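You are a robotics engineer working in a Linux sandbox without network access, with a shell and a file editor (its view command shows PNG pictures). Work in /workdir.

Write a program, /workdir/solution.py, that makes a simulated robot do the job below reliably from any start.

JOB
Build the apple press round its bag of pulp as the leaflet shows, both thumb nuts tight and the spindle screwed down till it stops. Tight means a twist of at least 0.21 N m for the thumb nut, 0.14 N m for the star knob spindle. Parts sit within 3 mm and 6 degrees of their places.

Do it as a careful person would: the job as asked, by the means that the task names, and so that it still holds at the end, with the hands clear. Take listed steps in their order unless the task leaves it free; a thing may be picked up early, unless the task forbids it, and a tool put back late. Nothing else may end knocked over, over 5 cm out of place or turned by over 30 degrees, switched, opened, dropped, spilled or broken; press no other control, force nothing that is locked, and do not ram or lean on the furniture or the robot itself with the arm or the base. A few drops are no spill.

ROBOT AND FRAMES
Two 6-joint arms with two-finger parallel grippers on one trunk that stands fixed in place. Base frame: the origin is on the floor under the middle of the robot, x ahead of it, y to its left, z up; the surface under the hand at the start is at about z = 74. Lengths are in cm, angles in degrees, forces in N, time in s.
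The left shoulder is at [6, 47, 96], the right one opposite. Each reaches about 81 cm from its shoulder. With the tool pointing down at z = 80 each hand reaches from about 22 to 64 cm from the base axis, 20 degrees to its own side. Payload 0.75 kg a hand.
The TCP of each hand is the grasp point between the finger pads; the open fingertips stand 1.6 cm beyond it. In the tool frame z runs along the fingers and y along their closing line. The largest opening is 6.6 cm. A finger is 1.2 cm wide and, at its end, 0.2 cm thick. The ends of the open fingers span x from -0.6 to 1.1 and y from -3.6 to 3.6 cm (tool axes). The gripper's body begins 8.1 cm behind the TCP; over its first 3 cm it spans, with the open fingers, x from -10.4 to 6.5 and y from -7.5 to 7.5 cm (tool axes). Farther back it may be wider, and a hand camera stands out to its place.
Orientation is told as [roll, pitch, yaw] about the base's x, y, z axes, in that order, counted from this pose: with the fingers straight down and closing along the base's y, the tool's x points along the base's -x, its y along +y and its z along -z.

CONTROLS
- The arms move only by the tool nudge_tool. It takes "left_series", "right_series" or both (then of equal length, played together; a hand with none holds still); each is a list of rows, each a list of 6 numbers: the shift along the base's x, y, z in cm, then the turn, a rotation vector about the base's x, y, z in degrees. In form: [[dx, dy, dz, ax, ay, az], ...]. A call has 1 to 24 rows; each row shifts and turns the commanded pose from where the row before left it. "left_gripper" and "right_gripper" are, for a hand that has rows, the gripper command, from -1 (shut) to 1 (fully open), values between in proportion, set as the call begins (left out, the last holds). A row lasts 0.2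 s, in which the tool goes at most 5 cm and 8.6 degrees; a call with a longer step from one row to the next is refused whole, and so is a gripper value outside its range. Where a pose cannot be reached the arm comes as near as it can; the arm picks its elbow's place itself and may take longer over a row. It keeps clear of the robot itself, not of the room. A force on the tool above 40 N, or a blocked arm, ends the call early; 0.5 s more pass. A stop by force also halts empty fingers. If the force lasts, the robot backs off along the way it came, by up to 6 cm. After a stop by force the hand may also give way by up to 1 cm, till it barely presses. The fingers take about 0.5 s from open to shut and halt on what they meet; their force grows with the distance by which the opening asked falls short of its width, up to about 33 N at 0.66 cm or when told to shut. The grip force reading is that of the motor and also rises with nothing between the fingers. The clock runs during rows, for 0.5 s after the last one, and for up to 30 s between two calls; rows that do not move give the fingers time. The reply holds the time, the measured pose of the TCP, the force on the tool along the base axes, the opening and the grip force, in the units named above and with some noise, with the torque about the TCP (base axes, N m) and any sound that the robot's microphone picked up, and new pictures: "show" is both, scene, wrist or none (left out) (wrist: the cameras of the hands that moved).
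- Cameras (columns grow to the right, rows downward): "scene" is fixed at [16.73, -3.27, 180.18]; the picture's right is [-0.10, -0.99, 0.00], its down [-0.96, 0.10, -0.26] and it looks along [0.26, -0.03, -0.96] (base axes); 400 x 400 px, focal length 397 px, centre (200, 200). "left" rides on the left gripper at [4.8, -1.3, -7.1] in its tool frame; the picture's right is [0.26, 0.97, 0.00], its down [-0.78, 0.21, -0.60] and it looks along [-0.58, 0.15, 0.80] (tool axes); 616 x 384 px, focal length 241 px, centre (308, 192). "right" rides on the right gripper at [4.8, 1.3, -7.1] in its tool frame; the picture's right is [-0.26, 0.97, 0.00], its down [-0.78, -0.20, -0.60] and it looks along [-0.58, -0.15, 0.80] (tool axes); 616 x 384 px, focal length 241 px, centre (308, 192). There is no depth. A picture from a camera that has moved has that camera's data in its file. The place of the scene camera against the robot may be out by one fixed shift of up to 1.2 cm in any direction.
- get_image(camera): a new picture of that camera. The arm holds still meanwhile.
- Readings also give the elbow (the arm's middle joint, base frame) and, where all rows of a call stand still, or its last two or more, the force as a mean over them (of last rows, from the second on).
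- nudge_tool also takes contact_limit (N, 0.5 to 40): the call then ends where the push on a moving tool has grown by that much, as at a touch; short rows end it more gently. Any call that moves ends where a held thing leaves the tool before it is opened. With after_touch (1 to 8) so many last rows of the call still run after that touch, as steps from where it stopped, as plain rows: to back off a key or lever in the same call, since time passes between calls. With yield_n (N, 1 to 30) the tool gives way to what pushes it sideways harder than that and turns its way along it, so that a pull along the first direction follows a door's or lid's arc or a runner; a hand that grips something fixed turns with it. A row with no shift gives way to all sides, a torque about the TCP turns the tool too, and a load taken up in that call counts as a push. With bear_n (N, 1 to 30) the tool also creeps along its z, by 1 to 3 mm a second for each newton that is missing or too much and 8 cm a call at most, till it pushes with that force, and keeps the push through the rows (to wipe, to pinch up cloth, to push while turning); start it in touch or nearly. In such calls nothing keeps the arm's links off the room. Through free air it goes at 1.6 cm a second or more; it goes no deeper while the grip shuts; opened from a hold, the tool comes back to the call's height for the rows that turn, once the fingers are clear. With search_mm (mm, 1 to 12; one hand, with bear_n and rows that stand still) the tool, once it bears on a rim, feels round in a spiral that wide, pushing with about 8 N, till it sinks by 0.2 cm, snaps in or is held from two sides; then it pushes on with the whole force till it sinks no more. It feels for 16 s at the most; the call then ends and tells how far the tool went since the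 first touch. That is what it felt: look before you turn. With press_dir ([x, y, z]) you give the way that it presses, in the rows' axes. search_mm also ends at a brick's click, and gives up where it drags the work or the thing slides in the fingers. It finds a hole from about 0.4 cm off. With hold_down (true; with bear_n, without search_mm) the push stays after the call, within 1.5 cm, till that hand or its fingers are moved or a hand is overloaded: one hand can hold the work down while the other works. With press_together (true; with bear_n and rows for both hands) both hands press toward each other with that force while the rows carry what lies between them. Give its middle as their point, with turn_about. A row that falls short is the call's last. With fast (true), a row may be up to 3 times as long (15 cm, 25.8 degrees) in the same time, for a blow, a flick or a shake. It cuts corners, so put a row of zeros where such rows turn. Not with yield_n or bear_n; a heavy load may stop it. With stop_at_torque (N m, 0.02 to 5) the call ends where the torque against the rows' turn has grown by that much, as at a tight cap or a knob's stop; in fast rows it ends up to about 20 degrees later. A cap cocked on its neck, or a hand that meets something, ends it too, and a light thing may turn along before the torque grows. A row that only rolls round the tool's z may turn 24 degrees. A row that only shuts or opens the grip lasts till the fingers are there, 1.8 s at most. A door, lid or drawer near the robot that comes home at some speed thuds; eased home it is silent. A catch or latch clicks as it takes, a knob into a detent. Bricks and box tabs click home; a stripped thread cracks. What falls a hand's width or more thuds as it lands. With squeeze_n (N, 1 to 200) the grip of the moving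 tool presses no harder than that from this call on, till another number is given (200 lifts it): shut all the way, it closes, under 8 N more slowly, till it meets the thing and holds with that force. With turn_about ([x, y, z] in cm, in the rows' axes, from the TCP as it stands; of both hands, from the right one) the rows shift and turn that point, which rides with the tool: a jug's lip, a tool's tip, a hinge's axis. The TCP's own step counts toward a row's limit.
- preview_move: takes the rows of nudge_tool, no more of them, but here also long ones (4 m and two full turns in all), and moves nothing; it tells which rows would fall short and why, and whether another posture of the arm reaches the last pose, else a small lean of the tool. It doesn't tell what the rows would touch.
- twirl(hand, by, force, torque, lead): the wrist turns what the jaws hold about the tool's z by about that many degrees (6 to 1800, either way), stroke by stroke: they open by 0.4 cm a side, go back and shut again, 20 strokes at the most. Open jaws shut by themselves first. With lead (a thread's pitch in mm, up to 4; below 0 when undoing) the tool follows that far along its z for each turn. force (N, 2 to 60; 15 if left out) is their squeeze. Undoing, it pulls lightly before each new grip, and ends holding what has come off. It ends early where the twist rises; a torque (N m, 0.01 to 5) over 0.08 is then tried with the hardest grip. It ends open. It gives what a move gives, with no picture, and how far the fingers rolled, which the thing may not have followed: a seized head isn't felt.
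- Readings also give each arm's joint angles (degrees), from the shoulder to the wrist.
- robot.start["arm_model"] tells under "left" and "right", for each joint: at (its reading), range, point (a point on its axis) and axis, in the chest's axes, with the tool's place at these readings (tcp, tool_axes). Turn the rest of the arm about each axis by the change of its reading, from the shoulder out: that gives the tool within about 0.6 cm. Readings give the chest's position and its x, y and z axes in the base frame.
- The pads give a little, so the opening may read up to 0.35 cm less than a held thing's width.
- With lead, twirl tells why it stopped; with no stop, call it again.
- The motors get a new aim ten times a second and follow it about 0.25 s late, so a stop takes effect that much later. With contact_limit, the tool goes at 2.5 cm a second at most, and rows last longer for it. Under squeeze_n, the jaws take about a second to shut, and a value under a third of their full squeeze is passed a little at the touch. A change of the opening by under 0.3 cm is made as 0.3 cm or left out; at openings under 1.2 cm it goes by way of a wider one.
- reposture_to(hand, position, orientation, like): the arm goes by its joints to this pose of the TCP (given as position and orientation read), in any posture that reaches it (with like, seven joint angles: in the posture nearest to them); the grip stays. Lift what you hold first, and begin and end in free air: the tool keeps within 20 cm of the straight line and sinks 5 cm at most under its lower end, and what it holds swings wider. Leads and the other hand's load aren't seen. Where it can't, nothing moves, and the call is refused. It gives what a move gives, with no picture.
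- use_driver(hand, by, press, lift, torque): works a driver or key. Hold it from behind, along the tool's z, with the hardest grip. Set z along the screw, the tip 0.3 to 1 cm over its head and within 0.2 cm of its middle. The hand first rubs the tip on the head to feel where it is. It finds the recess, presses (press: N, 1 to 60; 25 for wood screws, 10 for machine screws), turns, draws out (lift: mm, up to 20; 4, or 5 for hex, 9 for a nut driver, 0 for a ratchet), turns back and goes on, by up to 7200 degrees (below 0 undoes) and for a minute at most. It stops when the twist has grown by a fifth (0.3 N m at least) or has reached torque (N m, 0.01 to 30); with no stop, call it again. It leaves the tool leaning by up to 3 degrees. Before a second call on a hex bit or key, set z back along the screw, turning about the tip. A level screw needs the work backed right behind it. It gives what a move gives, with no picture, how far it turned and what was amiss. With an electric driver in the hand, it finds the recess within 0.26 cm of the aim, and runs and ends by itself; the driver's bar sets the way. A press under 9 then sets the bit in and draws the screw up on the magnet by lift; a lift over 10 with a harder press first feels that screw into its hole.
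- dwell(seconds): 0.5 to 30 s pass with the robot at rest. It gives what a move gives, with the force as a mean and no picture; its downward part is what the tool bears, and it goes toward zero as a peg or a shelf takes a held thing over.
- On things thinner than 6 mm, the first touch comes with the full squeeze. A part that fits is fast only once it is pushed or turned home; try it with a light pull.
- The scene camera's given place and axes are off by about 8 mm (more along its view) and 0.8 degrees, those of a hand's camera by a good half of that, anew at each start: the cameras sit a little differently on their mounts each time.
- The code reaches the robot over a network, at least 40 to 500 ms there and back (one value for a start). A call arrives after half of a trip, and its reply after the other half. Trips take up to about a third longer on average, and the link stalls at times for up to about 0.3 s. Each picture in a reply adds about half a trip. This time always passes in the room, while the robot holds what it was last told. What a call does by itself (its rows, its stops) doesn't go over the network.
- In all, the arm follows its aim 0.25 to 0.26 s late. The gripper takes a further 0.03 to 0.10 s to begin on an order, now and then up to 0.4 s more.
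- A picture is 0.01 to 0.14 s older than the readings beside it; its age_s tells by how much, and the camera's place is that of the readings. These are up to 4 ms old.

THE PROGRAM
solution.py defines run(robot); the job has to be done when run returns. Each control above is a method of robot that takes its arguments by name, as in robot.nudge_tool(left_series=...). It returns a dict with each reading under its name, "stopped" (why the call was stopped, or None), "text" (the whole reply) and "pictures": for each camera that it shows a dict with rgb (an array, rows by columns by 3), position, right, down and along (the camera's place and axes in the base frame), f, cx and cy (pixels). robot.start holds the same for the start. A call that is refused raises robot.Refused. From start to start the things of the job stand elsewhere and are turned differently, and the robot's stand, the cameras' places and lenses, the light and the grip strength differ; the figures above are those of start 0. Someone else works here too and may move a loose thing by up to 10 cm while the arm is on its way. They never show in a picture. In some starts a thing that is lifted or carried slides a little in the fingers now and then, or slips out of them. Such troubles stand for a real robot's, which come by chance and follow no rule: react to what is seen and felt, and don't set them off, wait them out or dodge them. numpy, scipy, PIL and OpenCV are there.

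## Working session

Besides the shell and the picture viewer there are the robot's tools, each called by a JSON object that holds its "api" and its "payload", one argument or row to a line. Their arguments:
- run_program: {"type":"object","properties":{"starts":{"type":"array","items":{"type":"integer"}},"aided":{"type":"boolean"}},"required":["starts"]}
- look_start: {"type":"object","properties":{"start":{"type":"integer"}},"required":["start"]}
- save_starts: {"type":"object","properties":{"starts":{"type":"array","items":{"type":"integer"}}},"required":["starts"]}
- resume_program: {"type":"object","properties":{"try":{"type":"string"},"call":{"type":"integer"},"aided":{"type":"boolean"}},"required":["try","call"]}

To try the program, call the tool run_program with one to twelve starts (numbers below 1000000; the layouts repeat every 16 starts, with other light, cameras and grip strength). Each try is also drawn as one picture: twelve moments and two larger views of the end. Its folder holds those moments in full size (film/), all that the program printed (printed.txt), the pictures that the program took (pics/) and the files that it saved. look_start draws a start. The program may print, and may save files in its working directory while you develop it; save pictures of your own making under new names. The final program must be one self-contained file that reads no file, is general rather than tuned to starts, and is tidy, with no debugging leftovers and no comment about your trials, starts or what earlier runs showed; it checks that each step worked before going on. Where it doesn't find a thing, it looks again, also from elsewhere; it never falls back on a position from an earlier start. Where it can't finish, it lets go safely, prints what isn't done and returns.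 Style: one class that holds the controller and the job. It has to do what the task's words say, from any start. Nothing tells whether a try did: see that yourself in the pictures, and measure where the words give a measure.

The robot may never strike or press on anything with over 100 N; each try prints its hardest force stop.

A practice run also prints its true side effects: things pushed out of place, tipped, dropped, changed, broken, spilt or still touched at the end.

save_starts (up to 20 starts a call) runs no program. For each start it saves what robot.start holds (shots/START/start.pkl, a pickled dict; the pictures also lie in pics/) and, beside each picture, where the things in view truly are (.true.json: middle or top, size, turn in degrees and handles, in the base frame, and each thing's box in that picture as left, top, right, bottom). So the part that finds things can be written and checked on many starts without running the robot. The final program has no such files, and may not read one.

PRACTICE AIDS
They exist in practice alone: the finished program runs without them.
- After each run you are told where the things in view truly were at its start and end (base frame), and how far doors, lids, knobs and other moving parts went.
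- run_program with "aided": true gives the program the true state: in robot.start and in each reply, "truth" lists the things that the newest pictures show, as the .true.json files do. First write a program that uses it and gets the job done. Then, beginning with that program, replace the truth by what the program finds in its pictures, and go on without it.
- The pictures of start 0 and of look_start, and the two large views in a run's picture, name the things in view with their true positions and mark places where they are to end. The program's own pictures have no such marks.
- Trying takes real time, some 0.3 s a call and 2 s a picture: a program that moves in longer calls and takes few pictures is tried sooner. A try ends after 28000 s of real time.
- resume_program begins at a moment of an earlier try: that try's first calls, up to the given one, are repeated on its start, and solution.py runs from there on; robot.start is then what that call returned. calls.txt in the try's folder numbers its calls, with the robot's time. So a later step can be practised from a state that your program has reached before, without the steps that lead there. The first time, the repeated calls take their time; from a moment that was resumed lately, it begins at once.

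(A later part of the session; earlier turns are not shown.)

```bash
cd /workdir; cat src/h_hand.py; cat src/g_fine.py
```

```text
    # -- watching the work

    def watch(self, hand, part, anew=False):
        """Puts the other hand's camera where it sees the part across this hand's view."""
        other, pose = OTHER[hand], self.pose_of(part)
        points = moved(pose, part.kind.skin[::len(part.kind.skin) // 60 + 1])
        target = (points.mean(0) + pose[:3, 3]) / 2
        own_ray = target - (self.tool(hand) @ self.arms[hand].mount)[:3, 3]
        obstacles, screens = self.things() + self.body(hand), self.things(part) + self.body(hand)
        tools = np.vstack([self.tool(other)[None], self.sight_poses(
            other, target, span(75, 15), range(-10, 80, 10), (21, 25, 30, 36, 44))])
        joints = self.joints_for(other, tools)
        rays = target - (tools @ self.arms[other].mount)[:, :3, 3]
        costs = (norm(rays, axis=1) / 10 + 4 * (unit(rays) @ unit(own_ray)) ** 2
                 + 6 * (unit(rays)[:, Z] + 0.5) ** 2 + 1e3 * (slack(joints) < 4))
        costs[0] += 1e3 * (angle_between(rays[0], tools[0, :3, :3] @ SIGHT) > 18) - 0.5
        costs += 3 * anew * (angle_between(rays, rays[0]) < 25)
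        offers = []
        for k in np.argsort(costs)[:120]:
            if costs[k] > 100 or len(offers) > 3 and costs[k] > min(offers)[0]:
                break
            if self.clearance(other, joints[k], obstacles, cap=4.5)[0] > 4:
                offers.append((costs[k] + 4 * hidden(screens, target - rays[k], points).mean(), k))
        for _, k in sorted(offers)[:4]:
            log("watch", _, k, rays[k], unit(rays[k]) @ unit(own_ray))  #dbg
            if k == 0:
                return
            if self.route(other, joints[k]):
                self.travel(other, joints[k])
                return

    def match(self, part, views, frame, doubt, turns=EYE[None], shifts=NO_SHIFT):
        """Fits a part to the views, from its supposed pose and the best of these changes to it."""
        pose, others, shape, fits = self.pose_of(part), self.things(part), part.kind.shape, []
        starts = search(shape, frame @ turns @ inv(frame) @ pose, shifts @ frame[:3, :3].T,
                        views, others, 1, 4)
        for start in [pose] + starts:
            fit = align(placed(shape, start), start @ inv(pose) @ frame, views, others, doubt,
                        (2, 1.5, 1, 1, 1))
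            fit.pose = fit.change @ start
            fit.away = norm(moved(fit.pose - pose, part.kind.skin), axis=1).max()
            fits.append(fit)
        return max(fits, key=lambda fit: fit.share - 0.2 * min(fit.away, 0.5))

    def square_grip(self, hand):
        """Tells from the opening whether a held stave lies flat on the pads, and notes it so."""
        arm = self.arms[hand]
        askew = np.degrees(np.arctan2(arm.grip[Y, Y], arm.grip[Y, X])) % 90
        grips = arm.grip @ spin(Z, [0, askew, askew - 90])
        widths = np.ptp(moved(grips, STAVE.skin)[..., Y], axis=1)
        misses = abs(widths - widths[0] + arm.gauge - arm.width)
        misses[0] += -0.05 if 10 < askew < 80 else np.inf
        log("FEEL", askew, widths, arm.gauge, arm.width) if 10 < askew < 80 and misses.argmin() or abs(arm.gauge - arm.width) > 0.08 else None  #dbg
        arm.grip, arm.gauge = grips[misses.argmin()], arm.width
        return misses.argmin() > 0

    def measure_grip(self, hand, reaches=(1, 2.5)):
        """Finds how the held part sits in the fingers. Tells whether the cameras made it out."""
        arm = self.arms[hand]
        views, kind = self.look(OTHER[hand], hand), arm.held.kind
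        if arm.width < EMPTY:
            raise RuntimeError(f"the {kind.name} has slipped out")
        roll = 0.5 if kind is STAVE and self.square_grip(hand) else 3
        frame = self.tool(hand) @ shift(*TIP) @ shift(z=-0.6)
        for reach in reaches:
            slides = span(0.8 * reach, 0.1)
            fit = self.match(arm.held, views, frame, [0.2, 0.15, 0.2, roll, 4, roll],
                             spin(Y, span(12 * reach, 2)), grid(slides, span(0.2, 0.1), slides))
            log("grip", six_of(inv(frame) @ fit.pose @ inv(self.pose_of(arm.held)) @ frame), round(fit.share, 2), fit.count)  #dbg
            if fit.share > 0.8 * kind.usual:
                break
        seen = fit.share > 0.72 * kind.usual
        if seen:
            arm.grip = inv(self.tool(hand)) @ fit.pose
        show(self, views, arm.held, fit.pose)  #dbg
        return seen

    def check_part(self, part, hands, doubt, reach=(1, 1, 0), least=0.72):
        """Measures a part that stands free, and notes whether it is there at all."""
        views = self.look(*hands)
        fit = self.match(part, views, shift(*part.pose[:3, 3]), doubt,
                         shifts=grid(*[span(half, 0.1) for half in reach]))
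        log("part", step_between(part.pose, fit.pose), round(fit.share, 2), fit.count)  #dbg
        show(self, views, part, fit.pose)  #dbg
        part.sure = fit.share > least * part.kind.usual
        if part.sure:
            part.pose = fit.pose

    def confirm(self, hand, part):
        """Measures a part that a hand is about to take; if it seems shifted, with both cameras."""
        pose, doubt = part.pose, (0.15, 0.15, 0.03, 1, 1, 1)
        self.check_part(part, [hand], doubt, least=0.55)
        if norm((part.pose - pose)[:3, 3]) > 0.3:
            part.pose = pose
            self.watch(hand, part)
            self.check_part(part, [OTHER[hand], hand], doubt, least=0.65)
        if not part.sure or norm((part.pose - pose)[:3, 3]) > 0.6:
            raise RuntimeError(f"the {part.kind.name} isn't where it was")

    # -- taking and placing

    def fetch(self, part, plan):
        """Takes hold of a part and lifts it."""
        hand, arm, hold = plan.hand, self.arms[plan.hand], plan.hold
        part.pose, part.haunts = plan.start, [plan.start, plan.goal]
        rise, opening = self.source_of(part).rise, min(hold.width + plan.spare, OPEN)
        self.set_opening(hand, opening)
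        self.go_to(hand, part.pose @ hold.pose @ shift(z=-BACK_OFF))
        self.confirm(hand, part)
        tool, part.sure = part.pose @ hold.pose, False
        self.steer(hand, tool @ shift(z=-2.5), within=0.1)
        if norm(self.glide(hand, tool)) > 0.9:
            raise RuntimeError(f"the fingers don't get round the {part.kind.name}")
        self.steer(hand, tool, within=0.1, tries=3)
        self.set_opening(hand, 0)
        log("shut", arm.width, hold.width, (self.tool(hand) - tool)[:3, 3])  #dbg
        if abs(arm.width + 0.1 - hold.width) > 0.25 + 0.12 * hold.width:
            self.set_opening(hand, opening)
            raise RuntimeError(f"the fingers have missed the {part.kind.name}")
        arm.held, arm.grip, arm.gauge = part, inv(self.tool(hand)) @ part.pose, arm.width
        self.glide(hand, shift(z=rise) @ tool, 0.5)
        log("lift", (shift(z=rise) @ tool - self.tool(hand))[:3, 3], arm.width, arm.force)  #dbg

    def carrying(self, plan, height):
        """The tool pose that has the held part this high over its goal."""
        return shift(z=height) @ plan.goal @ inv(self.arms[plan.hand].grip)

    def peck(self, plan, spread):
        """Lowers the held part into the mouth of its seat. Tells whether it went in.

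        Where it lands on the rim, the next try aims anew, and up to `spread` to one side.
        """
        hand, entry, foot = plan.hand, plan.target.entry, self.arms[plan.hand].grip[:3, 3]
        above, inside = [self.carrying(plan, h) for h in (entry + 0.5, max(entry - 0.7, plan.drop))]
        lead = np.zeros(3)
        self.steer(hand, above, foot)
        for k in range(5 if spread else 3):
            aside = (spin(Z, 90 * k + 170 * spread) @ shift(spread * (k > 0)))[:3, 3]
            aim = shift(*lead + aside)
            if k:
                self.glide(hand, aim @ above)
            short = self.glide(hand, aim @ inside, 0.3, aim @ above, foot)
            log("enter", lead, aside, short - lead, self.arms[hand].force)  #dbg
            if short[Z] < -0.3:
                push, start = np.array([0, 0, max(short[Z], -0.45)]), aim @ inside
                short = self.glide(hand, shift(*push) @ start, 0.3, start, foot) - push
                log("  push", short - lead, self.arms[hand].force)  #dbg
            if short[Z] > -0.3:
                return True
            lead += 0.6 * (short - lead) * (1, 1, 0)
        return False

    def lower(self, plan, height, lead=(0, 0, 0)):
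        """Lowers the held part to this height over its goal. Returns its miss, None if unseen."""
        hand, arm = plan.hand, self.arms[plan.hand]
        now = (self.pose_of(arm.held) - plan.goal)[Z, 3]
        if now > max(height, plan.drop) + 0.1:
            start, end = [shift(*lead) @ self.carrying(plan, one) for one in (now, height)]
            self.glide(hand, end, 0.5, start)
        seen = self.measure_grip(hand)
        log("seat", (self.pose_of(arm.held) - plan.goal)[:3, 3], lead, arm.force)  #dbg
        return (self.pose_of(arm.held) - plan.goal)[:3, 3] if seen else None

    def seat(self, plan):
        """Takes a part that has entered its seat all the way down. Tells whether it is there."""
        hand, foot, lead = plan.hand, self.arms[plan.hand].grip[:3, 3], np.zeros(3)
        if plan.target.loose and self.lower(plan, 0.45) is not None:
            for _ in range(3):
                self.steer(hand, self.carrying(plan, 0.4), foot, 0.05)
                miss = self.lower(plan, -0.05, lead)
                if miss is None or norm(miss[:2]) < 0.13:
                    break
                lead -= 0.7 * miss.clip(-0.3, 0.3) * (1, 1, 0)
        else:
            miss = self.lower(plan, plan.drop - 0.05)
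        highest, widest = plan.drop + 0.22, max(plan.target.within, 0.4)
        if miss is None or miss[Z] > highest:
            miss = self.lower(plan, plan.drop - 0.25, lead)
        return miss is not None and miss[Z] < highest and norm(miss[:2]) < widest

    def deliver(self, plan):
        """Brings the held part into its place."""
        hand, arm, target = plan.hand, self.arms[plan.hand], plan.target
        self.go_to(hand, self.carrying(plan, target.rise))
        self.watch(hand, arm.held)
        for spread in 0, 0.16, 0.27:
            before = arm.grip
            self.steer(hand, self.carrying(plan, target.entry + 0.8), before[:3, 3], 0.2)
            seen = self.measure_grip(hand, [2.5])
            if norm(step_between(inv(before), inv(arm.grip)) * (1, 1, 1, 0.1, 0.1, 0.1)) > 1:
                raise RuntimeError(f"the {arm.held.kind.name} has slid in the fingers")
            if (seen or spread) and self.peck(plan, spread) and self.seat(plan):
                return
            self.glide(hand, self.carrying(plan, target.rise), 0.5)
            self.sync(hand)
            self.watch(hand, arm.held, anew=True)
        raise RuntimeError(f"the {arm.held.kind.name} doesn't go in")

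    def release(self, plan):
        """Lets go of the part, draws back and looks at it."""
        hand, arm = plan.hand, self.arms[plan.hand]
        part, tool = arm.held, self.tool(hand)
        part.pose, arm.held = plan.goal, None
        self.set_opening(hand, min(plan.hold.width + LET_GO, OPEN))
        self.glide(hand, tool @ shift(z=-BACK_OFF))
        tilt = 0.2 if plan.target.loose else 2
        self.check_part(part, [OTHER[hand], hand], (0.15, 0.15, 0.15, tilt, tilt, 2))

    def recover(self, trouble):
        """Gets the hands clear after a step has gone wrong, and notes what they have lost."""
        print(f"Trouble: {trouble}.")
        log("TROUBLE", trouble, [arm.width for arm in self.arms.values()])  #dbg
        log(__import__("traceback").format_exc()[-900:]) if isinstance(trouble, ValueError) or "way" in str(trouble) else None  #dbg
        self.call("dwell", seconds=1.0)
        for hand, arm in self.arms.items():
            if arm.held is not None and arm.width < EMPTY:
                pose = self.pose_of(arm.held)
                fall = moved(pose, arm.held.kind.skin)[:, Z].min() - BOARD_TOP
                arm.held.pose, arm.held.sure, arm.held = shift(z=-fall) @ pose, False, None
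            tool, others = self.tool(hand), self.things(arm.held)
            if self.clearance(hand, arm.joints, others, load=self.load_of(hand))[0] < 1:
                away = tool @ shift(z=-BACK_OFF) if arm.held is None else shift(z=1) @ tool
                try:
                    self.glide(hand, away)
                except self.troubles as more:
                    print(f"Trouble: {more}.")
                self.sync(hand)

    def install(self, part, target):
        """Gets a part into its place and sees it there, whatever happens to it on the way."""
        for attempt in range(14):
            try:
                in_hand = self.hand_with(part)
                if not in_hand and not part.sure:
                    self.seek(part)
                if not in_hand and sits(part, target, picky=attempt < 4):
                    if target.thread:
                        self.screw(part, target)
                    return
                plan = self.first_leg(part, target)
                log("MOVE", part.kind.name, ps(plan))  #dbg
                if not in_hand:
                    self.fetch(part, plan)
                self.deliver(plan)
                self.release(plan)
            except self.troubles as trouble:
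                self.recover(trouble)
        raise LookupError(f"the {part.kind.name} won't go into its place")

    # -- fine moves

    def correction(self, hand, tool, point):
        """The miss at a point of the tool, the joint changes that end it, and their shares."""
        now = self.arms[hand].joints
        joints = now + np.vstack([np.zeros(6), np.eye(6)])
        misses = step_between(self.tool(hand, joints) @ shift(*point), tool @ shift(*point))
        rates = (misses[0] - misses[1:]) * MISS_WEIGHTS
        home = np.nan_to_num(self.joints_for(hand, tool) - now) * RELUCTANCE ** 2 / 3
        change = solve(rates @ rates.T + np.diag(RELUCTANCE ** 2),
                       rates @ (misses[0] * MISS_WEIGHTS) + home)
        return misses[0], change, norm(rates, axis=1) * abs(change)

    def steer(self, hand, tool, point=TIP, within=0.08, tries=4):
        """Brings a point of the tool to where this pose puts it, in small steps."""
        arm = self.arms[hand]
        for _ in range(tries):
            miss, change, shares = self.correction(hand, tool, point)
            rec("steer", hand, _, miss)  #dbg
            if norm(miss * MISS_WEIGHTS) < within:
                return
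            goal, active = arm.joints + change, shares >= min(0.3 * within, shares.max())
            push = active * FRICTION * np.sign(change)
            self.send(hand, [self.command_for(hand, goal) + arm.trim + push])
            arm.trim = arm.trim + 0.4 * active * (goal - arm.joints).clip(-0.5, 0.5)

    def glide(self, hand, end, step=0.7, start=None, point=TIP):
        """Moves the tool straight to a pose. Returns by how much a point of it falls short."""
        start = self.tool(hand) if start is None else start
        way = step_between(start, end)
        count = int(max(norm(way[:3]) / step, norm(way[3:]) / (6 * step))) + 1
        poses = stepped(start, way * np.linspace(0, 1, count + 1)[:, None])
        self.follow(hand, self.joints_for(hand, poses))
        return ((end - self.tool(hand)) @ shift(*point))[:3, 3]

    # -- choosing a hold

    def reach_cost(self, hand, tools, rises):
        """How awkward these tool poses are, also when drawn back and when lifted."""
        joints = self.joints_for(hand, np.array(
            [tools, tools @ shift(z=-BACK_OFF), shift(z=rises) @ tools]))
        room = slack(joints).min(0)
        low = moved(tools, HAND_CORNERS)[..., Z].min(-1)
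        roll = abs(joints[0][..., [3, 5]]).sum(-1)
        stretch = (60 - joints[[0, 2]][..., 2].min(0)).clip(0, None)
        cost = 8 / (2 + room.clip(0, None)) + np.nan_to_num((roll / 200) ** 2 + stretch ** 2 / 200)
        return np.where((room > 1) & (low > 0.1), cost, np.inf)

    def room_cost(self, hand, tool, width, rise, obstacles, least):
        """How close the hand comes to other things at this pose, on the way there and above it."""
        poses = [tool @ shift(z=-back) for back in (0, BACK_OFF / 3, BACK_OFF)]
        poses += [shift(z=up) @ tool for up in np.arange(rise, 0, -1.5)]
        gap = self.clearance(hand, self.joints_for(hand, np.array(poses)), obstacles,
                             min(width, OPEN), cap=0.8).min()
        return np.inf if gap < least else 4 * max(0.8 - gap, 0) ** 2 + 15 * max(0.1 - gap, 0)

    def cheapest_hold(self, hand, ways, ends, obstacles, limit):
        """The cost, the hold and the choice at each end of a hand's best move under the limit.

        The room round the hand is slow to work out, so only the front runners are checked for it.
        """
        prices = np.array([hold.price for hold in ways])
        for end in ends:
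            end.costs = self.reach_cost(hand, end.tools, end.rises) + end.drops
            end.checked = np.zeros(end.costs.shape, bool)
        for impatience in np.arange(0, 3, 0.003):
            costs = [end.costs + impatience * ~end.checked for end in ends]
            totals = prices + sum(cost.min(1) for cost in costs)
            k = totals.argmin()
            if totals[k] >= limit:
                break
            choice = [cost[k].argmin() for cost in costs]
            fresh = [(end, j) for end, j in zip(ends, choice) if not end.checked[k, j]]
            if not fresh:
                return totals[k], ways[k], choice
            end, j = fresh[-1]
            end.checked[k, j] = True
            end.costs[k, j] += self.room_cost(hand, end.tools[k, j], ways[k].width + end.spare,
                                              end.rises[j], obstacles, end.least)
        return None

    def plan(self, part, source, target, cramped=False):
        """The best way for one hand to take a part from one place to another, or None.

        Without a source, the part is in a hand already and keeps its hold. In a `cramped` place
        the fingers open less and may brush what stands beside the part.
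        """
        kind, obstacles, best = part.kind, self.things(part), None
        hands, ways, spare = list(SIDE), kind.holds, LET_GO if cramped else SPARE
        if source is None:
            hands = [self.hand_with(part)]
            arm = self.arms[hands[0]]
            ways = [Rec(pose=inv(arm.grip), width=arm.gauge + 0.1, price=0)]
        grips = np.array([hold.pose for hold in ways])[:, None]

        def end_at(where, heights, opening, least):
            drops = np.repeat(heights, len(kind.turns))
            poses = where.pose @ np.tile(kind.turns, (len(heights), 1, 1))
            return Rec(poses=poses, tools=shift(z=drops) @ poses @ grips, drops=drops,
                       rises=where.rise - drops, spare=opening, least=least)

        ends = [end_at(source, [0], spare, -0.2 if cramped else 0.1)] if source else []
        ends.append(end_at(target, target.drops, LET_GO, -0.15))
        for hand in hands:
            found = self.cheapest_hold(hand, ways, ends, obstacles, best.cost if best else np.inf)
            if found:
                cost, hold, choice = found
                best = Rec(hand=hand, hold=hold, cost=cost, target=target, spare=spare,
                           start=ends[0].poses[choice[0]], goal=ends[-1].poses[choice[-1]],
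                           drop=ends[-1].drops[choice[-1]])
        return best

    def source_of(self, part):
        """The place where a part is, with the lift that gets it clear; None if it is in a hand."""
        if self.hand_with(part):
            return None
        others, points = self.things(part), moved(part.pose, part.kind.skin)
        for entry in np.arange(0, 9.5, 0.3):
            if distance(others, points + (0, 0, entry + 0.5), 1).min() > 0.35:
                break
        return place(part.pose, entry)

    def halts(self, part):
        """Free places where a part can be set down, standing or lying, to be taken anew."""
        kind, things = part.kind, self.things(part)
        clearings = [shift(x, y, BOARD_TOP) for x, y in CLEARINGS]
        standing = [place(pose) for pose in clearings]
        lying = [place(pose @ side) for pose in clearings for side in kind.sides]
        if kind is SPINDLE:
            standing = [place(CUP @ shift(z=BOARD_TOP), 2.95)]
        if kind is STAVE:
            standing = [*map(socket_place, SOCKET_ORDER[:-5:-1]), *map(holder_place, HOLDERS[::-1])]

        def free(one):
            others, room = (things[len(self.fixed):], 0.3) if one.entry else (things[2:], 1.5)
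            elsewhere = self.hand_with(part) or not sits(part, one)
            return elsewhere and distance(others, moved(one.pose, kind.skin), 2).min() > room

        return [*islice(filter(free, standing), 5), *islice(filter(free, lying), 16)]

    def first_leg(self, part, target, cramped=False):
        """The plan to start with: straight to the target, or to a halt for a new hold."""
        source, halts, last_halts = self.source_of(part), self.halts(part), []
        best = self.plan(part, source, target, cramped)
        for count, halt in enumerate(halts):
            if best and (best.cost < 2 * HALT_PRICE or count > 4):
                break
            last = self.plan(part, halt, target)
            first = last and self.plan(part, source, halt, cramped)
            if last:
                last_halts.append(halt)
            if first:
                first.cost += last.cost + HALT_PRICE
                best = best if best and best.cost <= first.cost else first
        if best:
            return best
        firsts = [self.plan(part, source, halt, cramped) for halt in halts]
        firsts = sorted(filter(None, firsts), key=lambda plan: plan.cost)
        for first in firsts:
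            if any(self.plan(part, first.target, halt) for halt in last_halts[:4]):
                return first
        if firsts:
            return firsts[0]
        if cramped:
            part.sure = False
            raise RuntimeError(f"neither hand can take the {part.kind.name} to its place")
        return self.first_leg(part, target, cramped=True)
```

```bash
cd /workdir; cat src/i_screw.py; cat src/b_vision.py; cat devrun.py
```

```text
    # -- screwing

    def arc(self, part, target):
        """The hand and the hold that give the longest clockwise stroke.

        The arc's `door` is an angle along it at which the hand can come and go.
        """
        turns, things, best = spin(Z, np.arange(270, -270, -6.0)), self.things(part), None
        axis = target.pose[:2, 3]
        ends = shift(*axis, np.array([[part.pose[Z, 3]], [target.thread.seat]]))
        slanted = [hold for hold in part.kind.holds
                   if hold.width > 2 and 15 < np.degrees(np.arcsin(hold.pose[X, Z])) < 62]
        for hand, hold in product(SIDE, slanted):
            tools, opening = ends @ turns @ hold.pose, min(hold.width + WIDE_SPARE, OPEN)
            joints = self.joints_for(hand, tools)
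            good = ((slack(joints) > 3) & (joints[..., 2] > 42)).all(0)
            if good.any():
                good[good] = self.clearance(hand, joints[1, good], things, opening, cap=0.5) > 0.15
            good[1:] &= abs(np.diff(joints[0], axis=0)).max(1) < 25
            roomy, first = (slack(self.joints_for(hand, tools @ shift(z=-BACK_OFF))) > 0).all(0), 0
            for last in range(len(turns)):
                first = max(first, last - 21) if good[last] else last + 1
                length, doors = 6 * (last - first), 6 * np.flatnonzero(roomy[first:last + 1])
                worth = length - 20 * hold.price
                if len(doors) and (best is None or worth > best.worth):
                    best = Rec(hand=hand, axis=axis, first=turns[first] @ hold.pose, length=length,
                               door=doors[len(doors) // 2], width=hold.width, opening=opening,
                               worth=worth)
        if best is None or best.length < 30:
            raise RuntimeError(f"neither hand can turn the {part.kind.name}")
        return best

    def on_arc(self, arc, part, angles):
        """Tool poses at these angles along the arc, at the part's present height."""
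        return shift(*arc.axis, part.pose[Z, 3]) @ spin(Z, -np.asarray(angles)) @ arc.first

    def swing(self, arc, part, start, end, step=6.0, twist=None):
        """Turns the tool along the arc. Tells whether the twist limit ended that."""
        count = int(abs(end - start) / step + 0.99) or 2
        tools = self.on_arc(arc, part, np.linspace(start, end, count + 1))
        return self.follow(arc.hand, self.joints_for(arc.hand, tools), twist)

    def stroke(self, arc, part, thread, start, squeeze, gentle):
        """Grips a part and turns it on. Returns the angle reached and whether it got stiff."""
        hand, arm, tool = arc.hand, self.arms[arc.hand], self.on_arc(arc, part, start)
        end, step, twist = (start + 36, 1.5, thread.twist) if gentle else (arc.length, 6.0, 0.15)
        self.sync(hand)
        self.steer(hand, tool, within=0.12)
        self.set_opening(hand, 0, squeeze_n=squeeze)
        gripped = arm.width > 0.75 * arc.width
        w0 = arm.width  #dbg
        stiff = gripped and self.swing(arc, part, start, min(end, arc.length), step, twist)
        turned = -six_of(self.tool(hand) @ inv(tool))[3 + Z]
        log("stroke", "%.0f+%.0f" % (start, turned), "w %.2f %.2f" % (w0, arm.width), (self.tool(hand) - self.on_arc(arc, part, start + turned))[:3, 3], gentle, stiff)  #dbg
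        self.set_opening(hand, arc.opening, squeeze_n=FULL_SQUEEZE)
        if not gripped:
            raise RuntimeError(f"the fingers have missed the {part.kind.name}")
        sunk = min(thread.pitch * turned / 360, max(part.pose[Z, 3] - thread.seat, 0))
        part.pose = shift(z=-sunk) @ part.pose
        return start + turned, stiff

    def screw(self, part, target):
        """Screws a part down that stands on its thread, stroke by stroke, till it is tight.

        While it runs free, a light grip keeps the press from being shaken. Once it gets stiff, the
        strokes are slow and begin on its flats, so that the grip itself adds no twist. It is tight
        when two of those in a row end at the full twist.
        """
        thread, arc, stops, seated = target.thread, self.arc(part, target), 0, 0
        hand, angle, door = arc.hand, arc.door, self.on_arc(arc, part, arc.door)
        log("ARC", hand, arc.length, arc.door, angle_between(arc.first[:3, 2], -EYE[2, :3]))  #dbg
        self.travel(OTHER[hand], REST)
        self.set_opening(hand, arc.opening)
        self.go_to(hand, door @ shift(z=-BACK_OFF))
        self.steer(hand, door @ shift(z=-2.5), within=0.12)
        self.glide(hand, door)
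        for count in range(120):
            if count % 3 == 0:
                self.check_part(part, [hand], (0.03, 0.03, 0.2, 0.5, 0.5, 0.1), (0, 0, 0.6))
                log("Z", count, part.pose[:3, 3], part.sure)  #dbg
                if not sits(part, target):
                    raise RuntimeError(f"the {part.kind.name} isn't on its thread")
            on_flats = (angle - 3) % thread.flats
            start = on_flats if stops and on_flats < arc.length - 15 else 0
            self.swing(arc, part, angle, start)
            seated += part.pose[Z, 3] < thread.seat + 0.05
            squeeze = thread.squeeze if stops or seated > 4 else LIGHT_SQUEEZE
            angle, stiff = self.stroke(arc, part, thread, start, squeeze, gentle=stops > 0)
            stops = stops + 1 if stiff else 0
            if stops > 2:
                break
        self.sync(hand)
        self.swing(arc, part, angle, arc.door)
        self.glide(hand, self.on_arc(arc, part, arc.door) @ shift(z=-BACK_OFF))
        if stops <= 2:
            raise LookupError(f"the {part.kind.name} doesn't get tight")
        self.watch(hand, part)
        self.check_part(part, [OTHER[hand], hand], (0.1, 0.1, 0.2, 0.5, 0.5, 0.1), (0, 0, 1.5))
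        log("TIGHT", part.pose[:3, 3], part.sure)  #dbg
        truth(self, OTHER[hand], part)  #dbg
        if not part.sure:
            self.seek(part)
        if part.pose[Z, 3] > thread.seat + 0.4:
            raise RuntimeError(f"the {part.kind.name} isn't down")

# ---------------------------------------------------------------- pictures

def view_of(picture):
    """A picture with its camera's pose (as read, in the base frame). A soft one is sharpened."""
    pose = shift(*picture["position"])
    u, _, v = np.linalg.svd(np.c_[picture["right"], picture["down"], picture["along"]])
    pose[:3, :3] = u @ v
    rgb = np.array(picture["rgb"], np.uint8)
    tone = 16 * np.sqrt(cv2.GaussianBlur(rgb.astype(np.float32), (0, 0), 0.6) + 4)
    detail = tone - cv2.GaussianBlur(tone, (0, 0), 1.5)
    tone += detail * np.clip(1.5 / (np.median(abs(detail)) + 1e-3) - 2, 0, 2)
    return Rec(rgb=rgb, tone=tone, pose=pose, f=picture["f"], robot=[], maps={},
               centre=np.array([picture["cx"], picture["cy"]]) - 0.5)


def project(view, points):
    local = (points - view.pose[:3, 3]) @ view.pose[:3, :3]
    return local[..., :2] / local[..., 2:].clip(1e-3, None) * view.f + view.centre


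def in_frame(view, pixels, margin=3):
    size = np.array(view.rgb.shape[1::-1])
    return ((pixels > margin) & (pixels < size - 1 - margin)).all(-1)


def sample(image, pixels):
    """The image's values at a 2-D array of pixel places."""
    return cv2.remap(image, pixels.astype(np.float32), None, cv2.INTER_LINEAR,
                     borderMode=cv2.BORDER_REPLICATE)


def tint_at(view, points):
    """Brightness, red over green and green over blue, as logarithms, at a 2-D array of points."""
    logs = np.log(sample(view.rgb, project(view, points)) + 8.0)
    return logs @ [[1 / 3, 1, 0], [1 / 3, -1, 1], [1 / 3, 0, -1]]


def likeness(kind, tints, ground):
    """How likely these tints show this sort of part and not the ground, in light or in shade."""
    own = np.exp(-0.5 * (((tints - kind.tint[0]) / kind.tint[1]) ** 2).sum(-1))
    bare = np.exp(-0.5 * (((tints - ground + (0.1, 0, 0)) / (0.22, 0.05, 0.06)) ** 2).sum(-1))
    return own / (own + 3 * bare + 0.1)


def in_sight(view, points, others):
    """Which points the view shows, clear of the other things and of the robot."""
    eye = view.pose[:3, 3]
    seen = in_frame(view, project(view, points))
    seen[seen] = ~hidden(view.robot, eye, points[seen], -0.06)
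    seen[seen] = ~hidden(others, eye, points[seen])
    return seen


def seen_edges(view, shape, others):
    """The edges of a shape that the view shows, but for those seen end on."""
    edges = outline(shape, view.pose[:3, 3])
    edges = edges[in_sight(view, edges[:, :3], shape + others)]
    return edges[angle_between(edges[:, 3:], edges[:, :3] - view.pose[:3, 3]) % 172 > 8]


def edge_normals(view, edges):
    """The pixels of these edge points, and the normals of the edges there."""
    pixels = project(view, edges[:, :3])
    tangent = unit(project(view, edges[:, :3] + 0.01 * edges[:, 3:]) - pixels)
    return pixels, tangent[:, ::-1] * (-1, 1)


def nearest_edge(view, pixels, normals, reach):
    """Offset (px) along each normal to the likeliest edge in the picture, and its contrast."""
    offsets = span(2.5 * reach + 1.5, 0.5)
    line = pixels[:, None] + offsets[:, None] * normals[:, None]
    aside = 1.2 * normals[:, None, ::-1] * (1, -1)
    colour = sum(sample(view.tone, line + k * aside) for k in (-1, 0, 1)) / 3
    slope = norm(colour[:, 2:] - colour[:, :-2], axis=2)
    before, here, after = slope[:, :-2], slope[:, 1:-1], slope[:, 2:]
    offsets = offsets[2:-2] + 0.25 * (before - after) / np.minimum(before - 2 * here + after, -1e-6)
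    contrast = np.where((here > before) & (here >= after) & (here > 3), here, 0)
    offsets = np.where(contrast > 0, offsets, 0)
    best = (np.sqrt(contrast) * np.exp(-0.35 * (offsets / reach) ** 2)).argmax(1)
    return offsets[np.arange(len(best)), best], contrast[np.arange(len(best)), best]


def align(shape, frame, views, others, doubt, reaches=(3, 2, 1.5, 1, 1)):
    """The small motion that lays the shape's edges on those in the views.

    `doubt` is how far the shape may be off, along and about the axes of `frame`. The result
    also tells the share of edges that were met and how firmly the pictures fix the motion.
    """
    prior = np.diag(1.0 / np.square(doubt))
    six, start, sets = np.zeros(6), EYE, []
    for k, reach in enumerate([*reaches, reaches[-1]]):
        now = frame @ motion(six)
        if k in (0, len(reaches) - 2):
            start = now
            sets = [seen_edges(v, placed(shape, now @ inv(frame)), others) for v in views]
        carry = now @ inv(start)
        firmness, pull, met = np.zeros((6, 6)), np.zeros(6), [np.zeros(0)]
        for view, edges in zip(views, sets):
            if not len(edges):
                continue
            edges = moved_edges(carry, edges)
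            pixels, normals = edge_normals(view, edges)
            offset, contrast = nearest_edge(view, pixels, normals, reach)
            depth = (edges[:, :3] - view.pose[:3, 3]) @ view.pose[:3, 2]
            inward = -(normals * (pixels - view.centre)).sum(1)
            rate = np.c_[view.f * normals, inward] / depth[:, None] @ view.pose[:3, :3].T
            lever = np.cross(edges[:, :3] - now[:3, 3], rate) * np.pi / 180
            rows = np.hstack([rate @ now[:3, :3], lever @ now[:3, :3]])
            weight = np.clip(contrast / 15, 0, 1) / (1 + (offset / (0.6 * reach)) ** 2) / reach
            firmness += rows.T @ (rows * weight[:, None])
            pull += rows.T @ (weight * offset)
            met.append(np.clip(contrast / 8, 0, 1) * np.exp(-0.5 * (offset / 0.8) ** 2))
        if k < len(reaches):
            six = six_of(motion(six) @ motion(solve(firmness + prior, pull - prior @ six)))
    met = np.concatenate(met)
    return Rec(change=now @ inv(frame), six=six, doubt=doubt, firmness=firmness, count=len(met),
               share=met.sum() / (len(met) + 5))


def edge_maps(view, blur):
    """How strong an edge runs near each pixel, for eight directions of its normal."""
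    if blur not in view.maps:
        smooth = cv2.GaussianBlur(view.tone, (0, 0), 0.7)
        dx, dy = [cv2.Sobel(smooth, -1, *order, scale=1 / 8) for order in ((1, 0), (0, 1))]
        xx, xy, yy = (dx * dx).sum(2), (dx * dy).sum(2), (dy * dy).sum(2)
        lead, strength = np.arctan2(2 * xy, xx - yy), np.sqrt(xx + yy)
        strength = np.clip((strength - 2) / 8, 0, 1)
        maps = []
        for k in range(8):
            one = strength * np.clip(np.cos(lead - k * np.pi / 4), 0, 1) ** 4
            one = cv2.GaussianBlur(one.astype(np.float32), (0, 0), blur)
            maps.append(np.pad(one - cv2.blur(one, (12 * blur + 1,) * 2), 1))
        view.maps = {blur: np.round(127 * np.array(maps)).astype(np.int8)}
    return view.maps[blur]


def search(shape, poses, shifts, views, others, blur=1, keep=3, most=150):
    """The best few of these poses, each tried with all these shifts, by the edges in the views."""
    found = []
    for pose in poses:
        score, count = np.zeros(len(shifts)), 20
        for view in views:
            edges = seen_edges(view, placed(shape, pose), others)
            edges = edges[::len(edges) // most + 1]
            normals = edge_normals(view, edges)[1]
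            way = np.round(np.arctan2(normals[:, 1], normals[:, 0]) * 8 / np.pi).astype(int) % 8
            maps = edge_maps(view, blur)
            pixels = project(view, edges[:, :3] + shifts[:, None]) + 1.5
            column = pixels[..., 0].clip(0, maps.shape[2] - 1).astype(int)
            row = pixels[..., 1].clip(0, maps.shape[1] - 1).astype(int)
            score += maps[way, row, column].sum(1, dtype=float)
            count += len(edges)
        for _ in range(2):
            best = score.argmax()
            found.append((score[best] / count, shift(*shifts[best]) @ pose))
            score[norm(shifts - shifts[best], axis=1) < 0.6] = -np.inf
    return [pose for _, pose in sorted(found, key=lambda pair: -pair[0])[:keep]]

"""Development harness: logging, picture store, checkpoints."""
import pickle, time, sys, os, traceback
from viz import *
import press
def log(*a):
    with open('log.txt','a') as f: print(*a,file=f)
def slim(v): return Rec(**{**vars(v),'rgb':v.rgb.astype(np.uint8),'tone':None,'maps':{}})
def fat(v):
    w=view_of(dict(rgb=v.rgb,position=[0,0,0],right=[1,0,0],down=[0,1,0],along=[0,0,1],f=v.f,cx=0,cy=0)); v.rgb=w.rgb; v.tone=w.tone; return v
COUNT=[0,0]
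def show(b,views,part,pose=None):
    pose=b.pose_of(part) if pose is None else pose; COUNT[1]+=1
    os.makedirs('s',exist_ok=True)
    pickle.dump(dict(views=[slim(v) for v in views],kind=part.kind.name,pose=pose,others=b.things(part)[len(b.fixed):],tools={h:b.tool(h) for h in b.arms}),open('s/%03d.pkl'%COUNT[1],'wb'))
    log('  [s%d call %d]'%(COUNT[1],COUNT[0]))
    if TRUE and CENTRE:
        est=(pose@part.kind.middle)[:3,3]; c=[(np.array(t['centre'])-CENTRE[0],t) for T in TRUE[-len(views):] for t in T if part.kind.name in t['name']]
        if c:
            p,t=min(c,key=lambda c:norm(c[0]-est)); log('   TRUE',part.kind.name,'held' if b.hand_with(part) else 'free',len(views),p.round(2),'minus est',(p-est).round(2),t.get('tilt'),'yaw',t.get('yaw'),round(float(np.degrees(np.arctan2(pose[1,0],pose[0,0])))%180,1))
TRUE=[]; CENTRE=[]; LAST={}
def things_in(r):
    T=r.get('truth',[]); return T['things'] if isinstance(T,dict) else T
press.log=log; press.show=show
class Proxy:
    def __init__(s,robot,base=0): s.r=robot; s.start=robot.start; s.Refused=robot.Refused; COUNT[0]=base; s.last=None; CENTRE.extend([np.array([*t['centre'][:2],74])-(2.5,-19,0) for t in things_in(robot.start) if 'plate' in t['name']][:1])
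    def __getattr__(s,name):
        f=getattr(s.r,name)
        def g(**k):
            COUNT[0]+=1; r=f(**k); s.last=r if 'clock' in r else s.last
            if r.get('pictures') and 'truth' in r: TRUE.append(things_in(r)); del TRUE[:-3]; CENTRE or CENTRE.extend([np.array([*t['centre'][:2],74])-(2.5,-19,0) for t in TRUE[-1] if 'plate' in t['name']][:1])
            if r.get('pictures') and 'truth' in r and CENTRE:
                for t in TRUE[-1]:
                    p=(np.array(t['centre'])-CENTRE[0]).round(1)
                    if t['name'].split()[-1] in('hoop','bag','plate') and norm(p[:2])<1 and not np.array_equal(LAST.get(t['name']),p): LAST[t['name']]=p; log('   NOW',t['name'].split()[-1],p,t.get('tilt'),t.get('yaw'),'call',COUNT[0])
            odd={k2:v for k2,v in r.items() if k2 not in KNOWN and not k2.startswith(('stopped in','left_','right_','left joints allow','right joints allow'))}
            if r.get('stopped') or odd: log('  !',COUNT[0],name,str(r.get('stopped'))[:75],odd)
            return r
        return g
KNOWN={'stopped','text','clock','chest position','chest axes','pictures','arm_model','truth','taken'}
def checkpoint(b,name):
    st={k:v for k,v in vars(b).items() if k not in('robot','troubles')}
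    st['parts']=[Rec(**{**vars(p),'kind':p.kind.name}) for p in b.parts]
    st['arms']={h:Rec(**{**vars(a),'held':None if a.held is None else [p is a.held for p in b.parts].index(True)}) for h,a in b.arms.items()}
    if 'views' in st: st['views']=[slim(v) for v in st['views']]
    pickle.dump((COUNT[0],st),open(name+'.ck','wb')); log('CHECKPOINT',name,COUNT[0],'cpu',round(time.process_time()),'clock',b.robot.last['clock'])
def restore(robot,path,cls=None):
    n,st=pickle.load(open(path,'rb')); b=(cls or PressBuilder).__new__(cls or PressBuilder); vars(b).update(st); b.fixed=fixtures()+placed(TRUNK,b.base)+(b.fixed[-1:] if len(b.parts)>15 else [])
    for p in b.parts: p.kind=getattr(press,p.kind.upper()); p.haunts=getattr(p,'haunts',[])
    for a in b.arms.values(): a.held=None if a.held is None else b.parts[a.held]
    if 'views' in st: b.views=[fat(v) for v in b.views]
    if 'chance' not in st: b.chance=np.random.default_rng(0)
    b.troubles=(RuntimeError,robot.Refused) if robot else (RuntimeError,)
    if robot: b.robot=Proxy(robot,n); b.note_reply(robot.start)
    return b
def guard(f):
    def run(robot):
        t=time.time()
        try: f(robot)
        except Exception: log(traceback.format_exc()[-1500:])
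        log('END calls',COUNT[0],'wall',round(time.time()-t),'cpu',round(time.process_time()))
    return run
def ps(p):
    if p is None: return 'none'
    z=p.hold.pose[:3,2]
    return '%s w%.2f h%.2f t%d cost %.1f drop %.2f %s->%s'%(p.hand,p.hold.width,p.hold.pose[2,3],angle_between(z,np.array([0,0,-1.])),p.cost,p.drop,p.start[:3,3].round(1),p.goal[:3,3].round(1))
press.ps=ps
def rec(*a):
    with open('rec.pkl','ab') as f: pickle.dump(a,f)
def recs(d):
    out=[]
    with open(d+'/rec.pkl','rb') as f:
        while True:
            try: out.append(pickle.load(f))
            except EOFError: return out
press.rec=rec

press.checkpoint=checkpoint
def twist(b,hand,part):
    arm=b.arms[hand]; return (arm.torque+np.cross((b.tool(hand)-part.pose)[:3,3],arm.force)/100)[2]
def truth(b,hand,part):
    if 'truth' not in b.robot.start: return
    if part.kind.name=='nut' and part.pose[2,3]>17.05: return
    r=b.robot.get_image(camera=hand); T=r.get('truth',[]); T=T['things'] if isinstance(T,dict) else T
    for t in T:
        if part.kind.name in t['name'] and abs((b.base@np.append(t['centre'],1))[1]-part.pose[1,3])<3: log('   TRUE',t['centre'],t.get('yaw'),t.get('tilt'),{k:v for k,v in t.items() if k not in ('name','centre','size','yaw','tilt','box','foot_top_z')})
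press.twist=twist; press.truth=truth
```

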